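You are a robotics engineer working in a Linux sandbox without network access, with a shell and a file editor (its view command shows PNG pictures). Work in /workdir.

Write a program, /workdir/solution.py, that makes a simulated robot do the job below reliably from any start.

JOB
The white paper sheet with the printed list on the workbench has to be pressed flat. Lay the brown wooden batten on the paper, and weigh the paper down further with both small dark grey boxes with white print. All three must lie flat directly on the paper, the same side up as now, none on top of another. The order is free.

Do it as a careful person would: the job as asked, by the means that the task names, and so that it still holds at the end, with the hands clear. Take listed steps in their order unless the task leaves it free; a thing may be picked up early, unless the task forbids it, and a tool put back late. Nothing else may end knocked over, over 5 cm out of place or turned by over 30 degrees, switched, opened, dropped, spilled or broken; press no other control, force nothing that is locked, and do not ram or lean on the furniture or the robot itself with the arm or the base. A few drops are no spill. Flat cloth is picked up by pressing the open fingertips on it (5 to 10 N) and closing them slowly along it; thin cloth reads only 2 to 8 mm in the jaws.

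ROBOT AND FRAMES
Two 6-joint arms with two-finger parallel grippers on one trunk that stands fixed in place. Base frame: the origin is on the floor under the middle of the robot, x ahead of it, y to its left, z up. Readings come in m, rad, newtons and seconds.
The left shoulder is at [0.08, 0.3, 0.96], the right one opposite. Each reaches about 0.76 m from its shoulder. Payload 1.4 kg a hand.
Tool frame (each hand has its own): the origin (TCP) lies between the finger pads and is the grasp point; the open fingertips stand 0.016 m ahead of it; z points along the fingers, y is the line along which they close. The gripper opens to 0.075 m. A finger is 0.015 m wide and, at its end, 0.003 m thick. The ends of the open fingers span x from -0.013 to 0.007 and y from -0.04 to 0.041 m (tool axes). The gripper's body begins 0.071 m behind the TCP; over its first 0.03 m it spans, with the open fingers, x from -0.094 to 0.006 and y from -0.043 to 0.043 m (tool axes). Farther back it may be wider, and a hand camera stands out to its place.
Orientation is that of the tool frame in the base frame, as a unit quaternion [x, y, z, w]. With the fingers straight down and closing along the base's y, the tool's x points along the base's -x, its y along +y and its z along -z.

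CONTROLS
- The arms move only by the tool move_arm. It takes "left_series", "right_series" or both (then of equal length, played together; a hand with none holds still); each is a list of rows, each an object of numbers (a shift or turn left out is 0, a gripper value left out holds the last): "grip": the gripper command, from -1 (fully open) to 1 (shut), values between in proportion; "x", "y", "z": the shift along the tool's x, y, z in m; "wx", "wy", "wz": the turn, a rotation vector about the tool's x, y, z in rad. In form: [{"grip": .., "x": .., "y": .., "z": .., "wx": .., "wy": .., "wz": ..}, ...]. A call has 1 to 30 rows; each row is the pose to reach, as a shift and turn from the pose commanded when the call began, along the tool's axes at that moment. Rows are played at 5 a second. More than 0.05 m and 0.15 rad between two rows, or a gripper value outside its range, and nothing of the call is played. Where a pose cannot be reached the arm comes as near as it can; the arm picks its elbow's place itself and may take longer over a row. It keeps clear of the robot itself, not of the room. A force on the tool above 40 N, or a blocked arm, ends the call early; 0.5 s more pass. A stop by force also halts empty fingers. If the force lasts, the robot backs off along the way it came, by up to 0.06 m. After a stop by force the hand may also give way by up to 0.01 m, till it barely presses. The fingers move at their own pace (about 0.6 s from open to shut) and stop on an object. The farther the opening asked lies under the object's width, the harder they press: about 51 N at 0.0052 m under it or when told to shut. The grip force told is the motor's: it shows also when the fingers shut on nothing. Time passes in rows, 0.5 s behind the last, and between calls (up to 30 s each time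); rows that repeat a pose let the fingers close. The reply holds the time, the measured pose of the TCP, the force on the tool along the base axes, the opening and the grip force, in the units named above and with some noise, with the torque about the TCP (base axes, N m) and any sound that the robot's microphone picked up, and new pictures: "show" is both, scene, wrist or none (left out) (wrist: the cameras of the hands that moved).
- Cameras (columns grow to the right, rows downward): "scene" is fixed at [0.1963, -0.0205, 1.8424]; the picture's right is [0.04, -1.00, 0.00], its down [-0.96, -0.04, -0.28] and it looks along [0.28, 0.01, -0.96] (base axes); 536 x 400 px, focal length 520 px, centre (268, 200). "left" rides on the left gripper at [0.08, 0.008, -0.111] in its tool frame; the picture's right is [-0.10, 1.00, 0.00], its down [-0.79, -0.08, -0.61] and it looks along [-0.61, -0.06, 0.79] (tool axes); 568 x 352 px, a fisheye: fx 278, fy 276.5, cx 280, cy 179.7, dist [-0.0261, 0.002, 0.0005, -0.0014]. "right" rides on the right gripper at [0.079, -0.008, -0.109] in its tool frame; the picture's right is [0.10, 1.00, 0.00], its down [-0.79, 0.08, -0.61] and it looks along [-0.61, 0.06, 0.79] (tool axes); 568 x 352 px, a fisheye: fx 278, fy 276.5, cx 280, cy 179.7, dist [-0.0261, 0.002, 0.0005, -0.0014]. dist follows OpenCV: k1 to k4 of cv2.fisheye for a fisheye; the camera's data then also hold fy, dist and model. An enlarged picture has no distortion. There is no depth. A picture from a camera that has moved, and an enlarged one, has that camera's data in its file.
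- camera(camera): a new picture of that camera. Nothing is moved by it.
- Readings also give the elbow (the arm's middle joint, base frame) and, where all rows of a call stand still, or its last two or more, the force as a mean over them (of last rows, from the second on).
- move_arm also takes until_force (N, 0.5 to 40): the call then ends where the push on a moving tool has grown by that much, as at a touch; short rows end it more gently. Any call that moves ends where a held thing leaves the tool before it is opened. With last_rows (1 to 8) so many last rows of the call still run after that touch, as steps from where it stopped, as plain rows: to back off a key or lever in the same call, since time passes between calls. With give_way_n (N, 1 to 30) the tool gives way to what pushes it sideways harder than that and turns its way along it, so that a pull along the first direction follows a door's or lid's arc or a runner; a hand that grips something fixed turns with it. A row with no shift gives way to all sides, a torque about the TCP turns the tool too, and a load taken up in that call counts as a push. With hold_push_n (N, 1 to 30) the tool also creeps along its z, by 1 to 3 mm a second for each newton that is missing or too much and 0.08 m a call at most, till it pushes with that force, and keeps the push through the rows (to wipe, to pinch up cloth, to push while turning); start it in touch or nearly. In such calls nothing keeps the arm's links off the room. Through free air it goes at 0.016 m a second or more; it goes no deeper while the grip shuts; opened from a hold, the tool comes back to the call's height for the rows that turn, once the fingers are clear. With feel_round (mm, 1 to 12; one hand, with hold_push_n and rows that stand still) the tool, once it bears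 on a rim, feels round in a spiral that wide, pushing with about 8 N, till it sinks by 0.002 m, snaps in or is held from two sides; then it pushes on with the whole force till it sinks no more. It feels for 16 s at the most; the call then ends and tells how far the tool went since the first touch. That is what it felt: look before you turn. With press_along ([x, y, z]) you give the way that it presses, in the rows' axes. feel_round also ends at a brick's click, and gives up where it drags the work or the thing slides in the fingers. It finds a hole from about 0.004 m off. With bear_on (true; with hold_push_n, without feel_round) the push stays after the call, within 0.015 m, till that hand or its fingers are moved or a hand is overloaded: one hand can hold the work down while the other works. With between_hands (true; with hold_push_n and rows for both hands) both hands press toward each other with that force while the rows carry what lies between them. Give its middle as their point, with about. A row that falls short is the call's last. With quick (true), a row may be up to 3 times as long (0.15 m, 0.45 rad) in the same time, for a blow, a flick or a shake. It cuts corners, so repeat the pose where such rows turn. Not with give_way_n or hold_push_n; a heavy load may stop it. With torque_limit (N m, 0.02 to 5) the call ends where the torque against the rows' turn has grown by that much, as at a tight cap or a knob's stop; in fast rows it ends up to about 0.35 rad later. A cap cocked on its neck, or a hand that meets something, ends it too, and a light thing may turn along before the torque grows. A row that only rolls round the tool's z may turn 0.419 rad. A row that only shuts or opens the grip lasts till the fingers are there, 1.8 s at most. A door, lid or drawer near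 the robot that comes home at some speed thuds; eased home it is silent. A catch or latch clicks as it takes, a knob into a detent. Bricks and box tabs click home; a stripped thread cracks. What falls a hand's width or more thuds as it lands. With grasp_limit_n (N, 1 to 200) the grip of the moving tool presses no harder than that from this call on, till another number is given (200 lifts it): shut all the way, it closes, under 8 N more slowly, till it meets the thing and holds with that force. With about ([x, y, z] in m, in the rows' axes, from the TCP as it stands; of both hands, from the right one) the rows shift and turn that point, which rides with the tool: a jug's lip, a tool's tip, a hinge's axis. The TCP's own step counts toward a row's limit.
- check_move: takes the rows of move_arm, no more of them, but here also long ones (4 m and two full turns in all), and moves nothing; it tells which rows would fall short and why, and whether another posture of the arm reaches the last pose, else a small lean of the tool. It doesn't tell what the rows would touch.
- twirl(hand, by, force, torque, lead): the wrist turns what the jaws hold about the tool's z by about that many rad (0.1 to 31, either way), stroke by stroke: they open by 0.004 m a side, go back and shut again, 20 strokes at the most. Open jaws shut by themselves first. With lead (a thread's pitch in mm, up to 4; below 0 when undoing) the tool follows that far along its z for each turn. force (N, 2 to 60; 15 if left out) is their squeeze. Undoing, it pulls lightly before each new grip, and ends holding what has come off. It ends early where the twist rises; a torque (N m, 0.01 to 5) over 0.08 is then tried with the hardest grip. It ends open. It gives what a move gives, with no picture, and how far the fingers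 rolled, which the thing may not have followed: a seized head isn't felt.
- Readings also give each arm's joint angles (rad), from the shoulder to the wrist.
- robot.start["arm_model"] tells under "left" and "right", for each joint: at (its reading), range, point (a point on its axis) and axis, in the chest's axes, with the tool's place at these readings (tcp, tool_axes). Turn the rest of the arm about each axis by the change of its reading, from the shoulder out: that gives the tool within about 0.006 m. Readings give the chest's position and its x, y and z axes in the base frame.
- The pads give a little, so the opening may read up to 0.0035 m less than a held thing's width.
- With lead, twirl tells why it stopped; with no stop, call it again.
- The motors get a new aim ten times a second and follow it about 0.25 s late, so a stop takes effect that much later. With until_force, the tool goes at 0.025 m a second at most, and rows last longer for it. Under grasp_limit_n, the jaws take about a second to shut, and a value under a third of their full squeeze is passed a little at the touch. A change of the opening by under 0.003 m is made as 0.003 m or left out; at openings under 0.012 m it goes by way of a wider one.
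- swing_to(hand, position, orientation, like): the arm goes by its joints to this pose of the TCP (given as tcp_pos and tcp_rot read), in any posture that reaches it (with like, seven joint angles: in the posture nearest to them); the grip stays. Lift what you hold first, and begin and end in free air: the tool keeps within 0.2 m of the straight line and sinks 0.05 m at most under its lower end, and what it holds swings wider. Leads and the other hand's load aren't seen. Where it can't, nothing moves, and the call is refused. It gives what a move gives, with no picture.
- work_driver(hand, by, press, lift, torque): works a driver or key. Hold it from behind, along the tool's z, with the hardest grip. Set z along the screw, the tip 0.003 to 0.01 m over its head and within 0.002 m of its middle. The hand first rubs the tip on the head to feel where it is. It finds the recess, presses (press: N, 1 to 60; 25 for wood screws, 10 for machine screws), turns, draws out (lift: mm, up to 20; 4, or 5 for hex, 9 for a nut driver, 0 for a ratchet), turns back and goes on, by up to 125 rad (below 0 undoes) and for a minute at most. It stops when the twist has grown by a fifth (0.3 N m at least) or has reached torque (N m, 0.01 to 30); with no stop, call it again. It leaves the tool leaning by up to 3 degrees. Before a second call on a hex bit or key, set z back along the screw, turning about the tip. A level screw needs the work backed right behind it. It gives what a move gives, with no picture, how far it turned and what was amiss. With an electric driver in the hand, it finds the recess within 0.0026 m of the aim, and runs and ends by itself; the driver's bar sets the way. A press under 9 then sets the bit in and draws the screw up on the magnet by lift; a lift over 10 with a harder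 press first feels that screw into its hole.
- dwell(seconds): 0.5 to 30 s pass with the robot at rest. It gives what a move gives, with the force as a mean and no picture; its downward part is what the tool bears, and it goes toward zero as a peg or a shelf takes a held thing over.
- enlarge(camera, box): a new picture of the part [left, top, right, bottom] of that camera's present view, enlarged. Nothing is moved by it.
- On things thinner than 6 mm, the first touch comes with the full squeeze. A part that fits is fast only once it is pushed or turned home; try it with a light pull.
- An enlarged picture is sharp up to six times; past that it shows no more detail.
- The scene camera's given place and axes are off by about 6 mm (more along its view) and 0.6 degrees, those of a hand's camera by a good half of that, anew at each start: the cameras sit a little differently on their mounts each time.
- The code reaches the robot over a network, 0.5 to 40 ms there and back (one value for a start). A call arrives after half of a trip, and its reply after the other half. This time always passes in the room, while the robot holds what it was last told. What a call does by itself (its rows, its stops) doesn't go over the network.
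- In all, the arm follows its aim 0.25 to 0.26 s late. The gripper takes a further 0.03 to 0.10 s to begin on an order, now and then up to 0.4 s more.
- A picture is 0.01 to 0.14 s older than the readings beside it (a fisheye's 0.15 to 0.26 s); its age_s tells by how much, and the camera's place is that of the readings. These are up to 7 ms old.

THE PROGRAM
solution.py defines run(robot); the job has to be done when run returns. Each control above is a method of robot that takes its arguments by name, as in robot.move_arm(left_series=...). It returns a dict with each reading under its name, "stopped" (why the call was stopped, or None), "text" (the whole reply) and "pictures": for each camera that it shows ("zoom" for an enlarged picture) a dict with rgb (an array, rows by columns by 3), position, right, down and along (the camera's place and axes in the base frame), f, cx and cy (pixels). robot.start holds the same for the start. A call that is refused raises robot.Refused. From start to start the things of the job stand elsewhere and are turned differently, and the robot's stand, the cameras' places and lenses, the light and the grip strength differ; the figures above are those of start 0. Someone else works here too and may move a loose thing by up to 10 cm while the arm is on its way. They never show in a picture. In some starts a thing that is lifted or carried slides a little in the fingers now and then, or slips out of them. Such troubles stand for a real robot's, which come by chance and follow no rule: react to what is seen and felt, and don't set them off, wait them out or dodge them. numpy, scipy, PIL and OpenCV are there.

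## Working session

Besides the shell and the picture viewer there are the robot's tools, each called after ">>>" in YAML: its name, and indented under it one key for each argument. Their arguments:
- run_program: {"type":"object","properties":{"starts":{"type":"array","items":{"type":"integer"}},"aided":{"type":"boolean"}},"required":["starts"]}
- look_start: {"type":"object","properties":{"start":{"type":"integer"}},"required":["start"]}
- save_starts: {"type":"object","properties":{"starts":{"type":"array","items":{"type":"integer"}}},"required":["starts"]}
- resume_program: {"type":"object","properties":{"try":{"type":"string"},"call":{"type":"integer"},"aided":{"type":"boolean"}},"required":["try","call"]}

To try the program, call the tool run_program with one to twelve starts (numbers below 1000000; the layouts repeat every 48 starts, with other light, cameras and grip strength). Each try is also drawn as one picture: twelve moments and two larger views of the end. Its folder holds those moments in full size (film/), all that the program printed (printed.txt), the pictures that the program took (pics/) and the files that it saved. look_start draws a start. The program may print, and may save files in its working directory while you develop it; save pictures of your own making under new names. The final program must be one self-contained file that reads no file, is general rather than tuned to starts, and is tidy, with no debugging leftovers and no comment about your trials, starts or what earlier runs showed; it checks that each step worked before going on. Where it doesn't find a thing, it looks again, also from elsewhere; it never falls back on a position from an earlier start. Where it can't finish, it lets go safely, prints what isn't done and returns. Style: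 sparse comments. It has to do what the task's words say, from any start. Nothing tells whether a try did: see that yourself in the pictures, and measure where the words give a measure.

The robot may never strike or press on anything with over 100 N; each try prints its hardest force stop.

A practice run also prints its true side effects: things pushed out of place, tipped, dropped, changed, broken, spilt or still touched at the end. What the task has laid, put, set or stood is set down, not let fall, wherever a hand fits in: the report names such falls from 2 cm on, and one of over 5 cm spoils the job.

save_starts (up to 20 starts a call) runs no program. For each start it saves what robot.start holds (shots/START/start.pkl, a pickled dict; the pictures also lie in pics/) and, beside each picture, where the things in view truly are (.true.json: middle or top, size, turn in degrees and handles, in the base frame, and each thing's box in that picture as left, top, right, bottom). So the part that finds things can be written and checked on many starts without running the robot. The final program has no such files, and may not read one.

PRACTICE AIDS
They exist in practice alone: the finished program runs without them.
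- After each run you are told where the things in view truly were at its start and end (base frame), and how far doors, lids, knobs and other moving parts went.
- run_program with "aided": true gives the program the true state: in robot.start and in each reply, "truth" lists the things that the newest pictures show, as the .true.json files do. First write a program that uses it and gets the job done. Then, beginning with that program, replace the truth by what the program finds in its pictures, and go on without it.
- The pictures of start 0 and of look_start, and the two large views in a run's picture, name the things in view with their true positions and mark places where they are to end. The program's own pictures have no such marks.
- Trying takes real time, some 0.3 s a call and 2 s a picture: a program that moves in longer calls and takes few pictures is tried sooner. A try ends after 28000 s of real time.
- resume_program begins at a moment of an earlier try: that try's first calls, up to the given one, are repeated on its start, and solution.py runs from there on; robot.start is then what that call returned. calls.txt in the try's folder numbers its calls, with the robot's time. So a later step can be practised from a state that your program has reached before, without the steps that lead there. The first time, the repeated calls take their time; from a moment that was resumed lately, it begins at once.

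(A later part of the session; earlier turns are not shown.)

View /workdir/my/t.png

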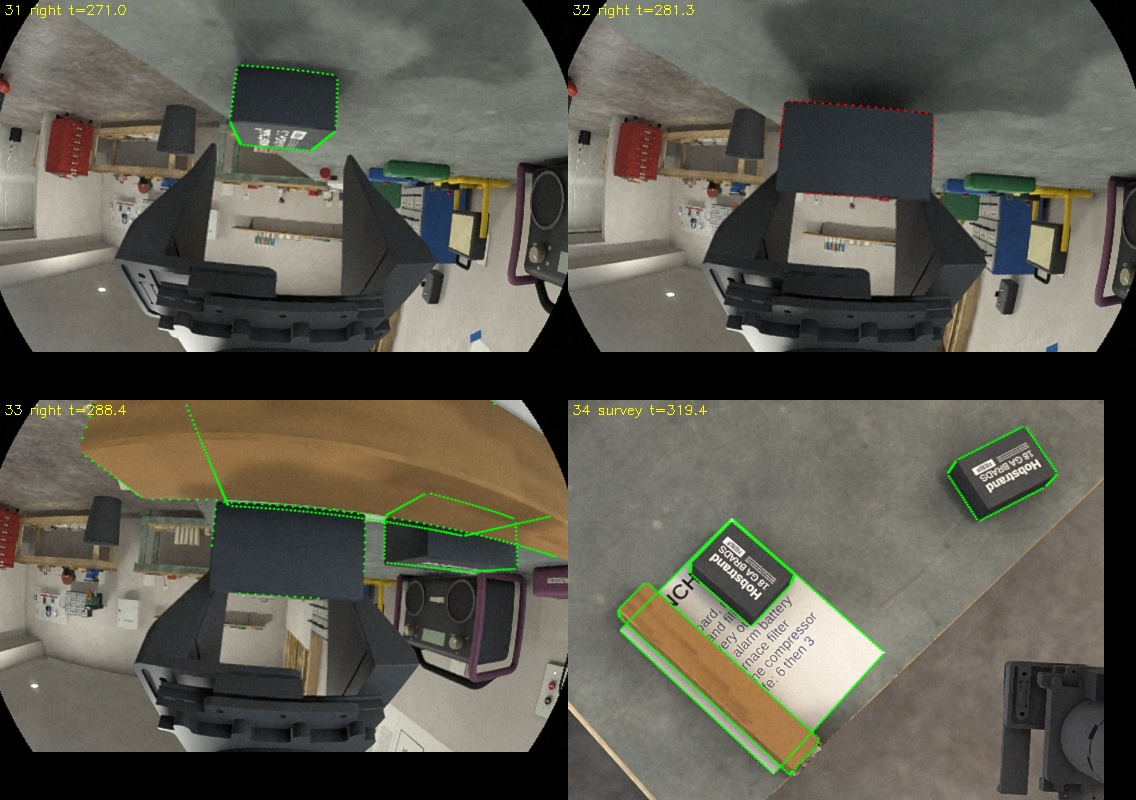

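```bash
cd /workdir; wc -l src/*; cat src/a_geom.py src/b_vision.py
```

```text
   88 src/a_geom.py
  313 src/b_vision.py
  234 src/c_arm.py
  313 src/d_plan.py
  277 src/e_job.py
  112 src/z_dev.py
 1337 total
"""Weigh the paper down with the batten and both boxes.

The scene camera finds the things, the hand cameras correct the arms' readings,
and a small planner picks arm, grasp and place. What no level grasp reaches is
first drawn nearer with the fingertips or handed on by way of the bench.
"""
import itertools
from collections import namedtuple

import cv2
import numpy as np
from scipy.linalg import block_diag
from scipy.spatial.transform import Rotation

BENCH_Z = 0.88
HALF = {"paper": np.array([0.100, 0.080, 0.0005]),
        "batten": np.array([0.110, 0.019, 0.015]),
        "box": np.array([0.040, 0.029, 0.017])}
UP = np.array([0.0, 0.0, 1.0])


# ---------------------------------------------------------------- poses

def pose_of(position=(0, 0, 0), rotation=np.eye(3)):
    position, rotation = np.asarray(position, float), np.asarray(rotation)
    pose = np.zeros(np.broadcast_shapes(position.shape[:-1], rotation.shape[:-2]) + (4, 4))
    pose[..., :3, :3], pose[..., :3, 3], pose[..., 3, 3] = rotation, position, 1
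    return pose


def about(axis, angle):
    """Pose of a turn about the x, y or z axis (0, 1, 2)."""
    angle = np.asarray(angle, float)
    pose = pose_of(np.zeros(angle.shape + (3,)))
    i, j = (axis + 1) % 3, (axis + 2) % 3
    pose[..., i, i] = pose[..., j, j] = np.cos(angle)
    pose[..., j, i], pose[..., i, j] = np.sin(angle), -np.sin(angle)
    return pose


def apply(pose, points):
    return points @ np.swapaxes(pose[..., :3, :3], -1, -2) + pose[..., None, :3, 3]


def inverse(pose):
    return np.linalg.inv(pose)


def shifted(pose, shift):
    return pose_of(shift) @ pose


def nudged(pose, step):
    """The pose shifted by step[:3] and turned about its own origin by step[3:], in the outer axes."""
    return pose_of(pose[:3, 3] + step[:3], Rotation.from_rotvec(step[3:]).as_matrix() @ pose[:3, :3])


def step_between(start, end):
    turn = Rotation.from_matrix(end[:3, :3] @ start[:3, :3].T).as_rotvec()
    return np.r_[end[:3, 3] - start[:3, 3], turn]


def line(start, end, count=5):
    step = step_between(start, end)
    return np.array([nudged(start, step * share) for share in np.linspace(0, 1, count + 1)[1:]])


def lying(kind, x, y, yaw):
    return pose_of(np.stack(np.broadcast_arrays(x, y, BENCH_Z + HALF[kind][2]), -1)) @ about(2, yaw)


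def slid(pose, step):
    return nudged(pose, np.array([step[0], step[1], 0, 0, 0, step[2]]))


def yaw_of(pose):
    return np.arctan2(pose[..., 1, 0], pose[..., 0, 0])


def distance_to(kind, pose, points):
    """Signed distance of points from a thing's surface."""
    beyond = np.abs(apply(inverse(pose), points)) - HALF[kind]
    return np.linalg.norm(np.maximum(beyond, 0), axis=-1) + np.minimum(beyond.max(-1), 0)


Thing = namedtuple("Thing", "kind pose")


# ---------------------------------------------------------------- pictures

# Colour mixes that are higher on a thing than around it.
CONTRAST = {"paper": (0.33, 0.33, 0.33), "batten": (1.0, 0.0, -1.0),
            "box": (-0.33, -0.33, -0.33), "fingers": (-0.33, -0.33, -0.33)}
# The open finger's outline as the hand camera sees it: along the inner edge to the tip, then back outside.
FINGER_OUTLINE = np.array([[-0.0303, 0.0386, -0.0123], [-0.0140, 0.0392, 0.0148], [0.0000, 0.0372, 0.0152],
                           [0.0068, 0.0388, 0.0160], [0.0065, 0.0408, 0.0079], [0.0071, 0.0446, -0.0143],
                           [0.0071, 0.0531, -0.0341]])
PRINT_HALF = np.array([0.030, 0.017])
CELL = 0.0025
MAP_ORIGIN = np.array([0.15, -0.60])
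MAP_SHAPE = (380, 480)


class View:
    def __init__(self, picture, pose=None):
        self.rgb = picture["rgb"].astype(np.float32)
        self.focal = np.array([picture["f"], picture.get("fy", picture["f"])])
        self.centre = np.array([picture["cx"], picture["cy"]]) - 0.5
        self.dist = picture.get("dist")
        axes = np.column_stack([picture["right"], picture["down"], picture["along"]])
        self.pose = pose_of(picture["position"], Rotation.from_matrix(axes).as_matrix()) if pose is None else pose
        self.usable = np.zeros(self.rgb.shape[:2], np.uint8)
        self.usable[3:-3, 3:-3] = 1
        if self.dist is not None:
            rows, columns = np.indices(self.usable.shape)
            self.usable[np.hypot(columns - self.centre[0], rows - self.centre[1]) > self.focal[0]] = 0

    def pixels(self, points):
        """Where points given in the camera's frame show."""
        if self.dist is None:
            return points[..., :2] / points[..., 2:] * self.focal + self.centre
        radius = np.hypot(points[..., 0], points[..., 1]) + 1e-12
        angle = np.minimum(np.arctan2(radius, points[..., 2]), 1.4)
        bent = angle * np.polyval([*self.dist[::-1], 1], angle ** 2)
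        return points[..., :2] * (bent / radius)[..., None] * self.focal + self.centre

    def project(self, points):
        return self.pixels(apply(inverse(self.pose), points))

    def ignore(self, points, border=6):
        """Leaves out the hull of these points (camera frame)."""
        hull = cv2.convexHull(np.rint(self.pixels(points)).astype(np.int32))
        cv2.fillConvexPoly(self.usable, hull, 0)
        cv2.polylines(self.usable, [hull], True, 0, 2 * border)

    def from_above(self, height):
        """The picture laid on the bench's map at this height over the bench, and where it has content."""
        cells = np.moveaxis(np.indices(MAP_SHAPE), 0, -1) * CELL + MAP_ORIGIN
        pixels = self.project(np.dstack([cells, np.full(MAP_SHAPE, BENCH_Z + height)]))
        return sample(self.rgb, pixels), sample(self.usable, pixels) > 0


def sample(image, pixels):
    return cv2.remap(image, pixels.astype(np.float32), None, cv2.INTER_LINEAR)


def blurred(image, sigma):
    return cv2.GaussianBlur(image, (0, 0), sigma)


def outline(kind, eye):
    """Points on a shape's silhouette seen from eye, with tangents that have the shape on their right."""
    if kind == "fingers":
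        corners = [FINGER_OUTLINE[::-1], FINGER_OUTLINE * (1, -1, 1)]
        edges = [edge for line in corners for edge in zip(line, line[1:])]
        spacing, trim = 0.001, 0.0005
    else:
        half, edges = HALF[kind], []
        for along in range(2 if kind == "paper" else 3):
            i, j = (along + 1) % 3, (along + 2) % 3
            for si, sj in itertools.product((-1, 1), repeat=2):
                if (si * eye[i] > half[i]) != (sj * eye[j] > half[j]):
                    middle = si * half[i] * np.eye(3)[i] + sj * half[j] * np.eye(3)[j]
                    reach = half[along] * np.eye(3)[along]
                    reach *= np.sign(np.cross(middle - eye, reach) @ middle) or 1
                    edges.append((middle - reach, middle + reach))
        spacing, trim = 0.003, 0.003
    points, tangents = [np.zeros((0, 3))], [np.zeros((0, 3))]
    for start, end in edges:
        length = np.linalg.norm(end - start)
        places = np.linspace(trim, length - trim, int(length / spacing))
        points.append(start + np.outer(places / length, end - start))
        tangents.append(np.tile((end - start) * spacing / length, (len(places), 1)))
    return np.vstack(points), np.vstack(tangents)


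def hidden_by(kind, pose, points):
    """Which points a thing hides; all in the camera's frame."""
    eye = inverse(pose)[:3, 3]
    rays = points @ pose[:3, :3] + 1e-12
    first, second = (-HALF[kind] - 0.002 - eye) / rays, (HALF[kind] + 0.002 - eye) / rays
    enter, leave = np.minimum(first, second).max(1), np.maximum(first, second).min(1)
    return (enter < leave) & (enter < 1) & (leave > 0)


Fit = namedtuple("Fit", "x cov matched seen")


class EdgeFit:
    """Lays shapes on a picture's edges.

    poses(x) gives the shapes, and after them the things that only hide them, in the camera's frame; x ~ N(0, cov).
    """

    def __init__(self, view, kinds, poses, cov, hiding=()):
        self.view, self.kinds, self.poses, self.cov, self.hiding = view, kinds, poses, cov, hiding
        self.prior = np.linalg.inv(cov)
        self.rgb = blurred(view.rgb, 0.7)

    def edge_points(self, x):
        poses, found = self.poses(x), []
        for index, (kind, pose) in enumerate(zip(self.kinds, poses)):
            points, tangents = outline(kind, inverse(pose)[:3, 3])
            shown = np.ones(len(points), bool)
            for other, other_kind in enumerate([*self.kinds, *self.hiding]):
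                if other != index and other_kind in ("box", "batten"):
                    shown &= ~hidden_by(other_kind, poses[other], apply(pose, points))
            found.append((points[shown], tangents[shown], np.full(shown.sum(), index)))
        points, tangents, self.owner = map(np.concatenate, zip(*found))

        def pixels(poses, points):
            return self.view.pixels(apply(poses[self.owner], points[:, None])[:, 0])

        self.at = pixels(poses, points)
        along = pixels(poses, points + tangents) - self.at
        length = np.linalg.norm(along, axis=1) + 1e-9
        self.outward = along[:, ::-1] * (-1, 1) / length[:, None]
        self.weight = np.minimum(length / 3, 1)
        self.mix = np.array([CONTRAST[kind] for kind in self.kinds])[self.owner]
        self.motion = np.stack([(pixels(self.poses(x + dx), points) - self.at) / 1e-5
                                for dx in np.eye(len(x)) * 1e-5], -1)

    def contrast(self, rgb, at, reach):
        inner, outer = sample(rgb, at - self.outward * reach), sample(rgb, at + self.outward * reach)
        step = ((inner - outer) * self.mix).sum(-1) / ((inner + outer).mean(-1) / 2 + 10)
        return step * sample(self.view.usable, at)

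    def search(self, x, blur, spread):
        self.edge_points(x)
        steps = np.random.default_rng(0).multivariate_normal(0 * x, self.cov * spread ** 2, 3000)
        steps[0] = 0
        at = self.at + np.einsum("pik,nk->npi", self.motion, steps)
        score = np.tanh(self.contrast(blurred(self.rgb, 0.6 * blur), at, blur) / 0.4) @ self.weight
        tried = x + steps
        return tried[np.argmax(score - 0.5 * ((tried @ self.prior) * tried).sum(1))]

    def refine(self, x, radius):
        self.edge_points(x)
        offsets = np.arange(-radius, radius + 0.1, 0.5)
        steps = self.contrast(self.rgb, self.at + offsets[:, None, None] * self.outward, 1.0)
        peak = (steps * np.exp(-0.5 * (offsets[:, None] / radius) ** 2)).argmax(0)
        inner = peak.clip(1, len(offsets) - 2)
        before, top, after = (steps[inner + k, np.arange(len(peak))] for k in (-1, 0, 1))
        miss = offsets[inner] + 0.25 * np.clip((before - after) / (before - 2 * top + after - 1e-9), -2, 2)
        seen = self.weight * sample(self.view.usable, self.at[None])[0]
        good = seen * ((peak == inner) & (top > 0.08))
        slope = np.einsum("pi,pik->pk", self.outward, self.motion)
        dx = 0 * x
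        for _ in range(6):
            weight = good / (1 + ((miss - slope @ dx) / max(0.8, radius / 3)) ** 2) ** 2 / 4
            information = slope.T @ (slope * weight[:, None]) + self.prior
            dx = np.linalg.solve(information, slope.T @ (weight * miss) - self.prior @ x)
        matched = good * (np.abs(miss - slope @ dx) < 1.5)
        return Fit(x + dx, np.linalg.inv(information),
                   *(np.bincount(self.owner, part, len(self.kinds)) for part in (matched, seen)))

    def run(self, blurs=(3,)):
        expected = found = np.zeros(len(self.cov))
        for level, blur in enumerate(blurs):
            found = self.search(found, blur, 0.4 ** level)
        fits = []
        for x, radii in ((expected, (4, 3, 3, 3)), (found, (8, 6, 4, 3, 3))):
            for radius in radii:
                fit = self.refine(x, radius)
                x = fit.x
            fits.append(fit)
        return max(fits, key=lambda fit: fit.matched.sum() - 0.5 * fit.seen.sum() - fit.x @ self.prior @ fit.x)


def spread(*sigmas):
    return np.diag(np.square(np.concatenate([np.atleast_1d(sigma) for sigma in sigmas])))


def cells_of(points):
    return ((points[..., :2] - MAP_ORIGIN) / CELL)[..., ::-1]


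def fill_hull(mask, cells, value=1):
    cv2.fillConvexPoly(mask, cv2.convexHull(np.rint(cells).astype(np.int32)), value)


def disc(radius):
    return cv2.getStructuringElement(cv2.MORPH_ELLIPSE, (2 * radius + 1,) * 2)


def corners_of(thing):
    return apply(thing.pose, HALF[thing.kind] * np.array(list(itertools.product((-1, 1), repeat=3))))


def covered_by(view, things):
    """The part of the bench's map that the things hide from the camera."""
    eye, covered = view.pose[:3, 3], np.zeros(MAP_SHAPE, np.uint8)
    for corners in map(corners_of, things):
        fill_hull(covered, cells_of(eye + (corners - eye) * (BENCH_Z - eye[2]) / (corners[:, 2:] - eye[2])))
    return cv2.dilate(covered, disc(2))


class Bench:
    """The bench top in a scene picture: its extent, its colour and what else stands on it."""
    CLUTTER_HEIGHT = 0.05

    def __init__(self, view):
        self.view = view
        rgb, shown = view.from_above(0)
        log = blurred(np.log(rgb + 10), 2)
        green, warm = log @ (-0.5, 1, -0.5), log @ (1, 0, -1)
        low, high = np.percentile(green[shown], (15, 90))
        level = np.uint8(np.clip((green - low) / (high - low), 0, 1) * 255)
        bare = shown & (level > cv2.threshold(level[shown], 0, 1, cv2.THRESH_OTSU)[0])
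        bare &= (np.abs(warm - np.median(warm[bare])) < 0.15) & (green < high + 0.1)
        self.bare = cv2.morphologyEx(np.uint8(bare), cv2.MORPH_OPEN, disc(3))
        _, labels, stats, _ = cv2.connectedComponentsWithStats(self.bare)
        self.top = np.zeros(MAP_SHAPE, np.uint8)
        fill_hull(self.top, cv2.findNonZero(np.uint8(labels == 1 + stats[1:, cv2.CC_STAT_AREA].argmax())))

    def map_clutter(self, things):
        eye, clutter = self.view.pose[:3, 3], np.zeros(MAP_SHAPE, np.uint8)
        unknown = self.top & (1 - self.bare) & (1 - covered_by(self.view, things))
        for thing in things:
            middle = thing.pose[:3, 3]
            core = middle + (corners_of(thing) - middle) * (0.9 if thing.kind == "paper" else 0.2)
            fill_hull(self.top, np.vstack([cv2.findNonZero(self.top)[:, 0], cells_of(core)]))
        unknown = cv2.morphologyEx(unknown, cv2.MORPH_OPEN, disc(3))
        for contour in cv2.findContours(unknown, cv2.RETR_EXTERNAL, cv2.CHAIN_APPROX_SIMPLE)[0]:
            if cv2.contourArea(contour) * CELL ** 2 > 0.002:
                cv2.drawContours(clutter, [contour], 0, 1, -1)
        shrink = 1 - self.CLUTTER_HEIGHT / (eye[2] - BENCH_Z)
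        raised = cv2.warpAffine(clutter, cv2.getRotationMatrix2D(tuple(cells_of(eye)), 0, shrink), MAP_SHAPE[::-1])
        self.to_clutter = cv2.distanceTransform(1 - (clutter & raised), cv2.DIST_L2, 5) * CELL
        self.to_edge = cv2.distanceTransform(self.top, cv2.DIST_L2, 5) * CELL

    @staticmethod
    def look_up(distances, points):
        cells = np.rint(cells_of(points)).astype(int)
        return distances[cells[..., 1].clip(0, MAP_SHAPE[0] - 1), cells[..., 0].clip(0, MAP_SHAPE[1] - 1)]

    def inside(self, points):
        return self.look_up(self.to_edge, points)

    def clear_of_clutter(self, points):
        above = points[..., 2] - BENCH_Z - self.CLUTTER_HEIGHT
        return np.hypot(self.look_up(self.to_clutter, points), np.maximum(above, 0))


def zone_mean(image, yaw, half, inner, outer):
    """Mean of the image over the band from inner to outer (m) around a turned rectangle's rim."""
    span = int((np.hypot(*half) + 0.03) / CELL)
    offsets = np.moveaxis(np.mgrid[-span:span + 1, -span:span + 1], 0, -1) * CELL
    beyond = (np.abs(offsets @ about(2, yaw)[:2, :2]) - half).max(-1)
    zone = np.clip(np.minimum(beyond - inner, outer - beyond) / CELL + 0.5, 0, 1)
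    return cv2.filter2D(image, -1, zone / zone.sum())


def likely_places(view, bench, kind, count, solids=()):
    """Where the picture, seen from above, looks most like this kind of thing, and how much."""
    rgb, shown = view.from_above(2 * HALF[kind][2])
    log, bare = np.log(rgb + 10), shown & (bench.bare > 0)
    if not bare.any():
        return []
    log -= np.median(log[bare], axis=0)
    light = log.mean(2)
    if kind == "paper":
        like = np.clip(light / 0.4, 0, 1) - np.clip(log[..., 0] - log[..., 2] - 0.3, 0, 1)
    else:
        like = np.clip(np.minimum(log[..., 0] - log[..., 1], log[..., 1] - log[..., 2]) / 0.25, 0, 1)
    like = np.where(covered_by(view, solids) > 0, 0.6, like * shown)

    def score(yaw):
        if kind != "box":
            return zone_mean(like, yaw, HALF[kind][:2], -0.02, 0) - zone_mean(like, yaw, HALF[kind][:2], 0.003, 0.015)
        border, square = (zone_mean(light ** power, yaw, HALF[kind][:2], -0.007, -0.002) for power in (1, 2))
        printed = np.minimum(zone_mean(light, yaw, PRINT_HALF, -0.008, 0), zone_mean(light, yaw, PRINT_HALF, -0.02, -0.008))
        odd = np.sqrt(np.abs(square - border ** 2)) + np.abs(border - np.clip(border, -0.8, 0))
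        return (np.minimum(printed - border, 0.5) - 1.5 * odd) * 2

    yaws = np.radians(np.arange(0, 180, 6))
    scores = np.array([score(yaw) for yaw in yaws])
    best = scores.max(0) * cv2.dilate(bench.top, disc(30)) * shown
    places = []
    for _ in range(count):
        i, j = np.unravel_index(best.argmax(), best.shape)
        if best[i, j] < 0.2:
            break
        pose = lying(kind, *(MAP_ORIGIN + CELL * np.array([i, j])), yaws[scores[:, i, j].argmax()])
        places.append((Thing(kind, pose), best[i, j]))
        cv2.circle(best, (int(j), int(i)), 18, 0, -1)
    return places


def fit_lying(view, thing, others=()):
    """Fits one thing on the bench; gives it back with the share of its outline that was found."""
    to_camera = inverse(view.pose)

    def poses(x):
        seen = to_camera @ np.array([slid(thing.pose, x), *(other.pose for other in others)])
        seen[:, :3, 3] *= 1 + x[3]
        return seen

    leeway = spread(0.002, 0.002, 0.04, 0.012) if thing.kind == "box" else spread(0.004, 0.004, 0.04, 0.012)
    fit = EdgeFit(view, [thing.kind], poses, leeway, [other.kind for other in others]).run((3,))
    return Thing(thing.kind, slid(thing.pose, fit.x)), fit.matched[0] / (fit.seen[0] + 5)
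```

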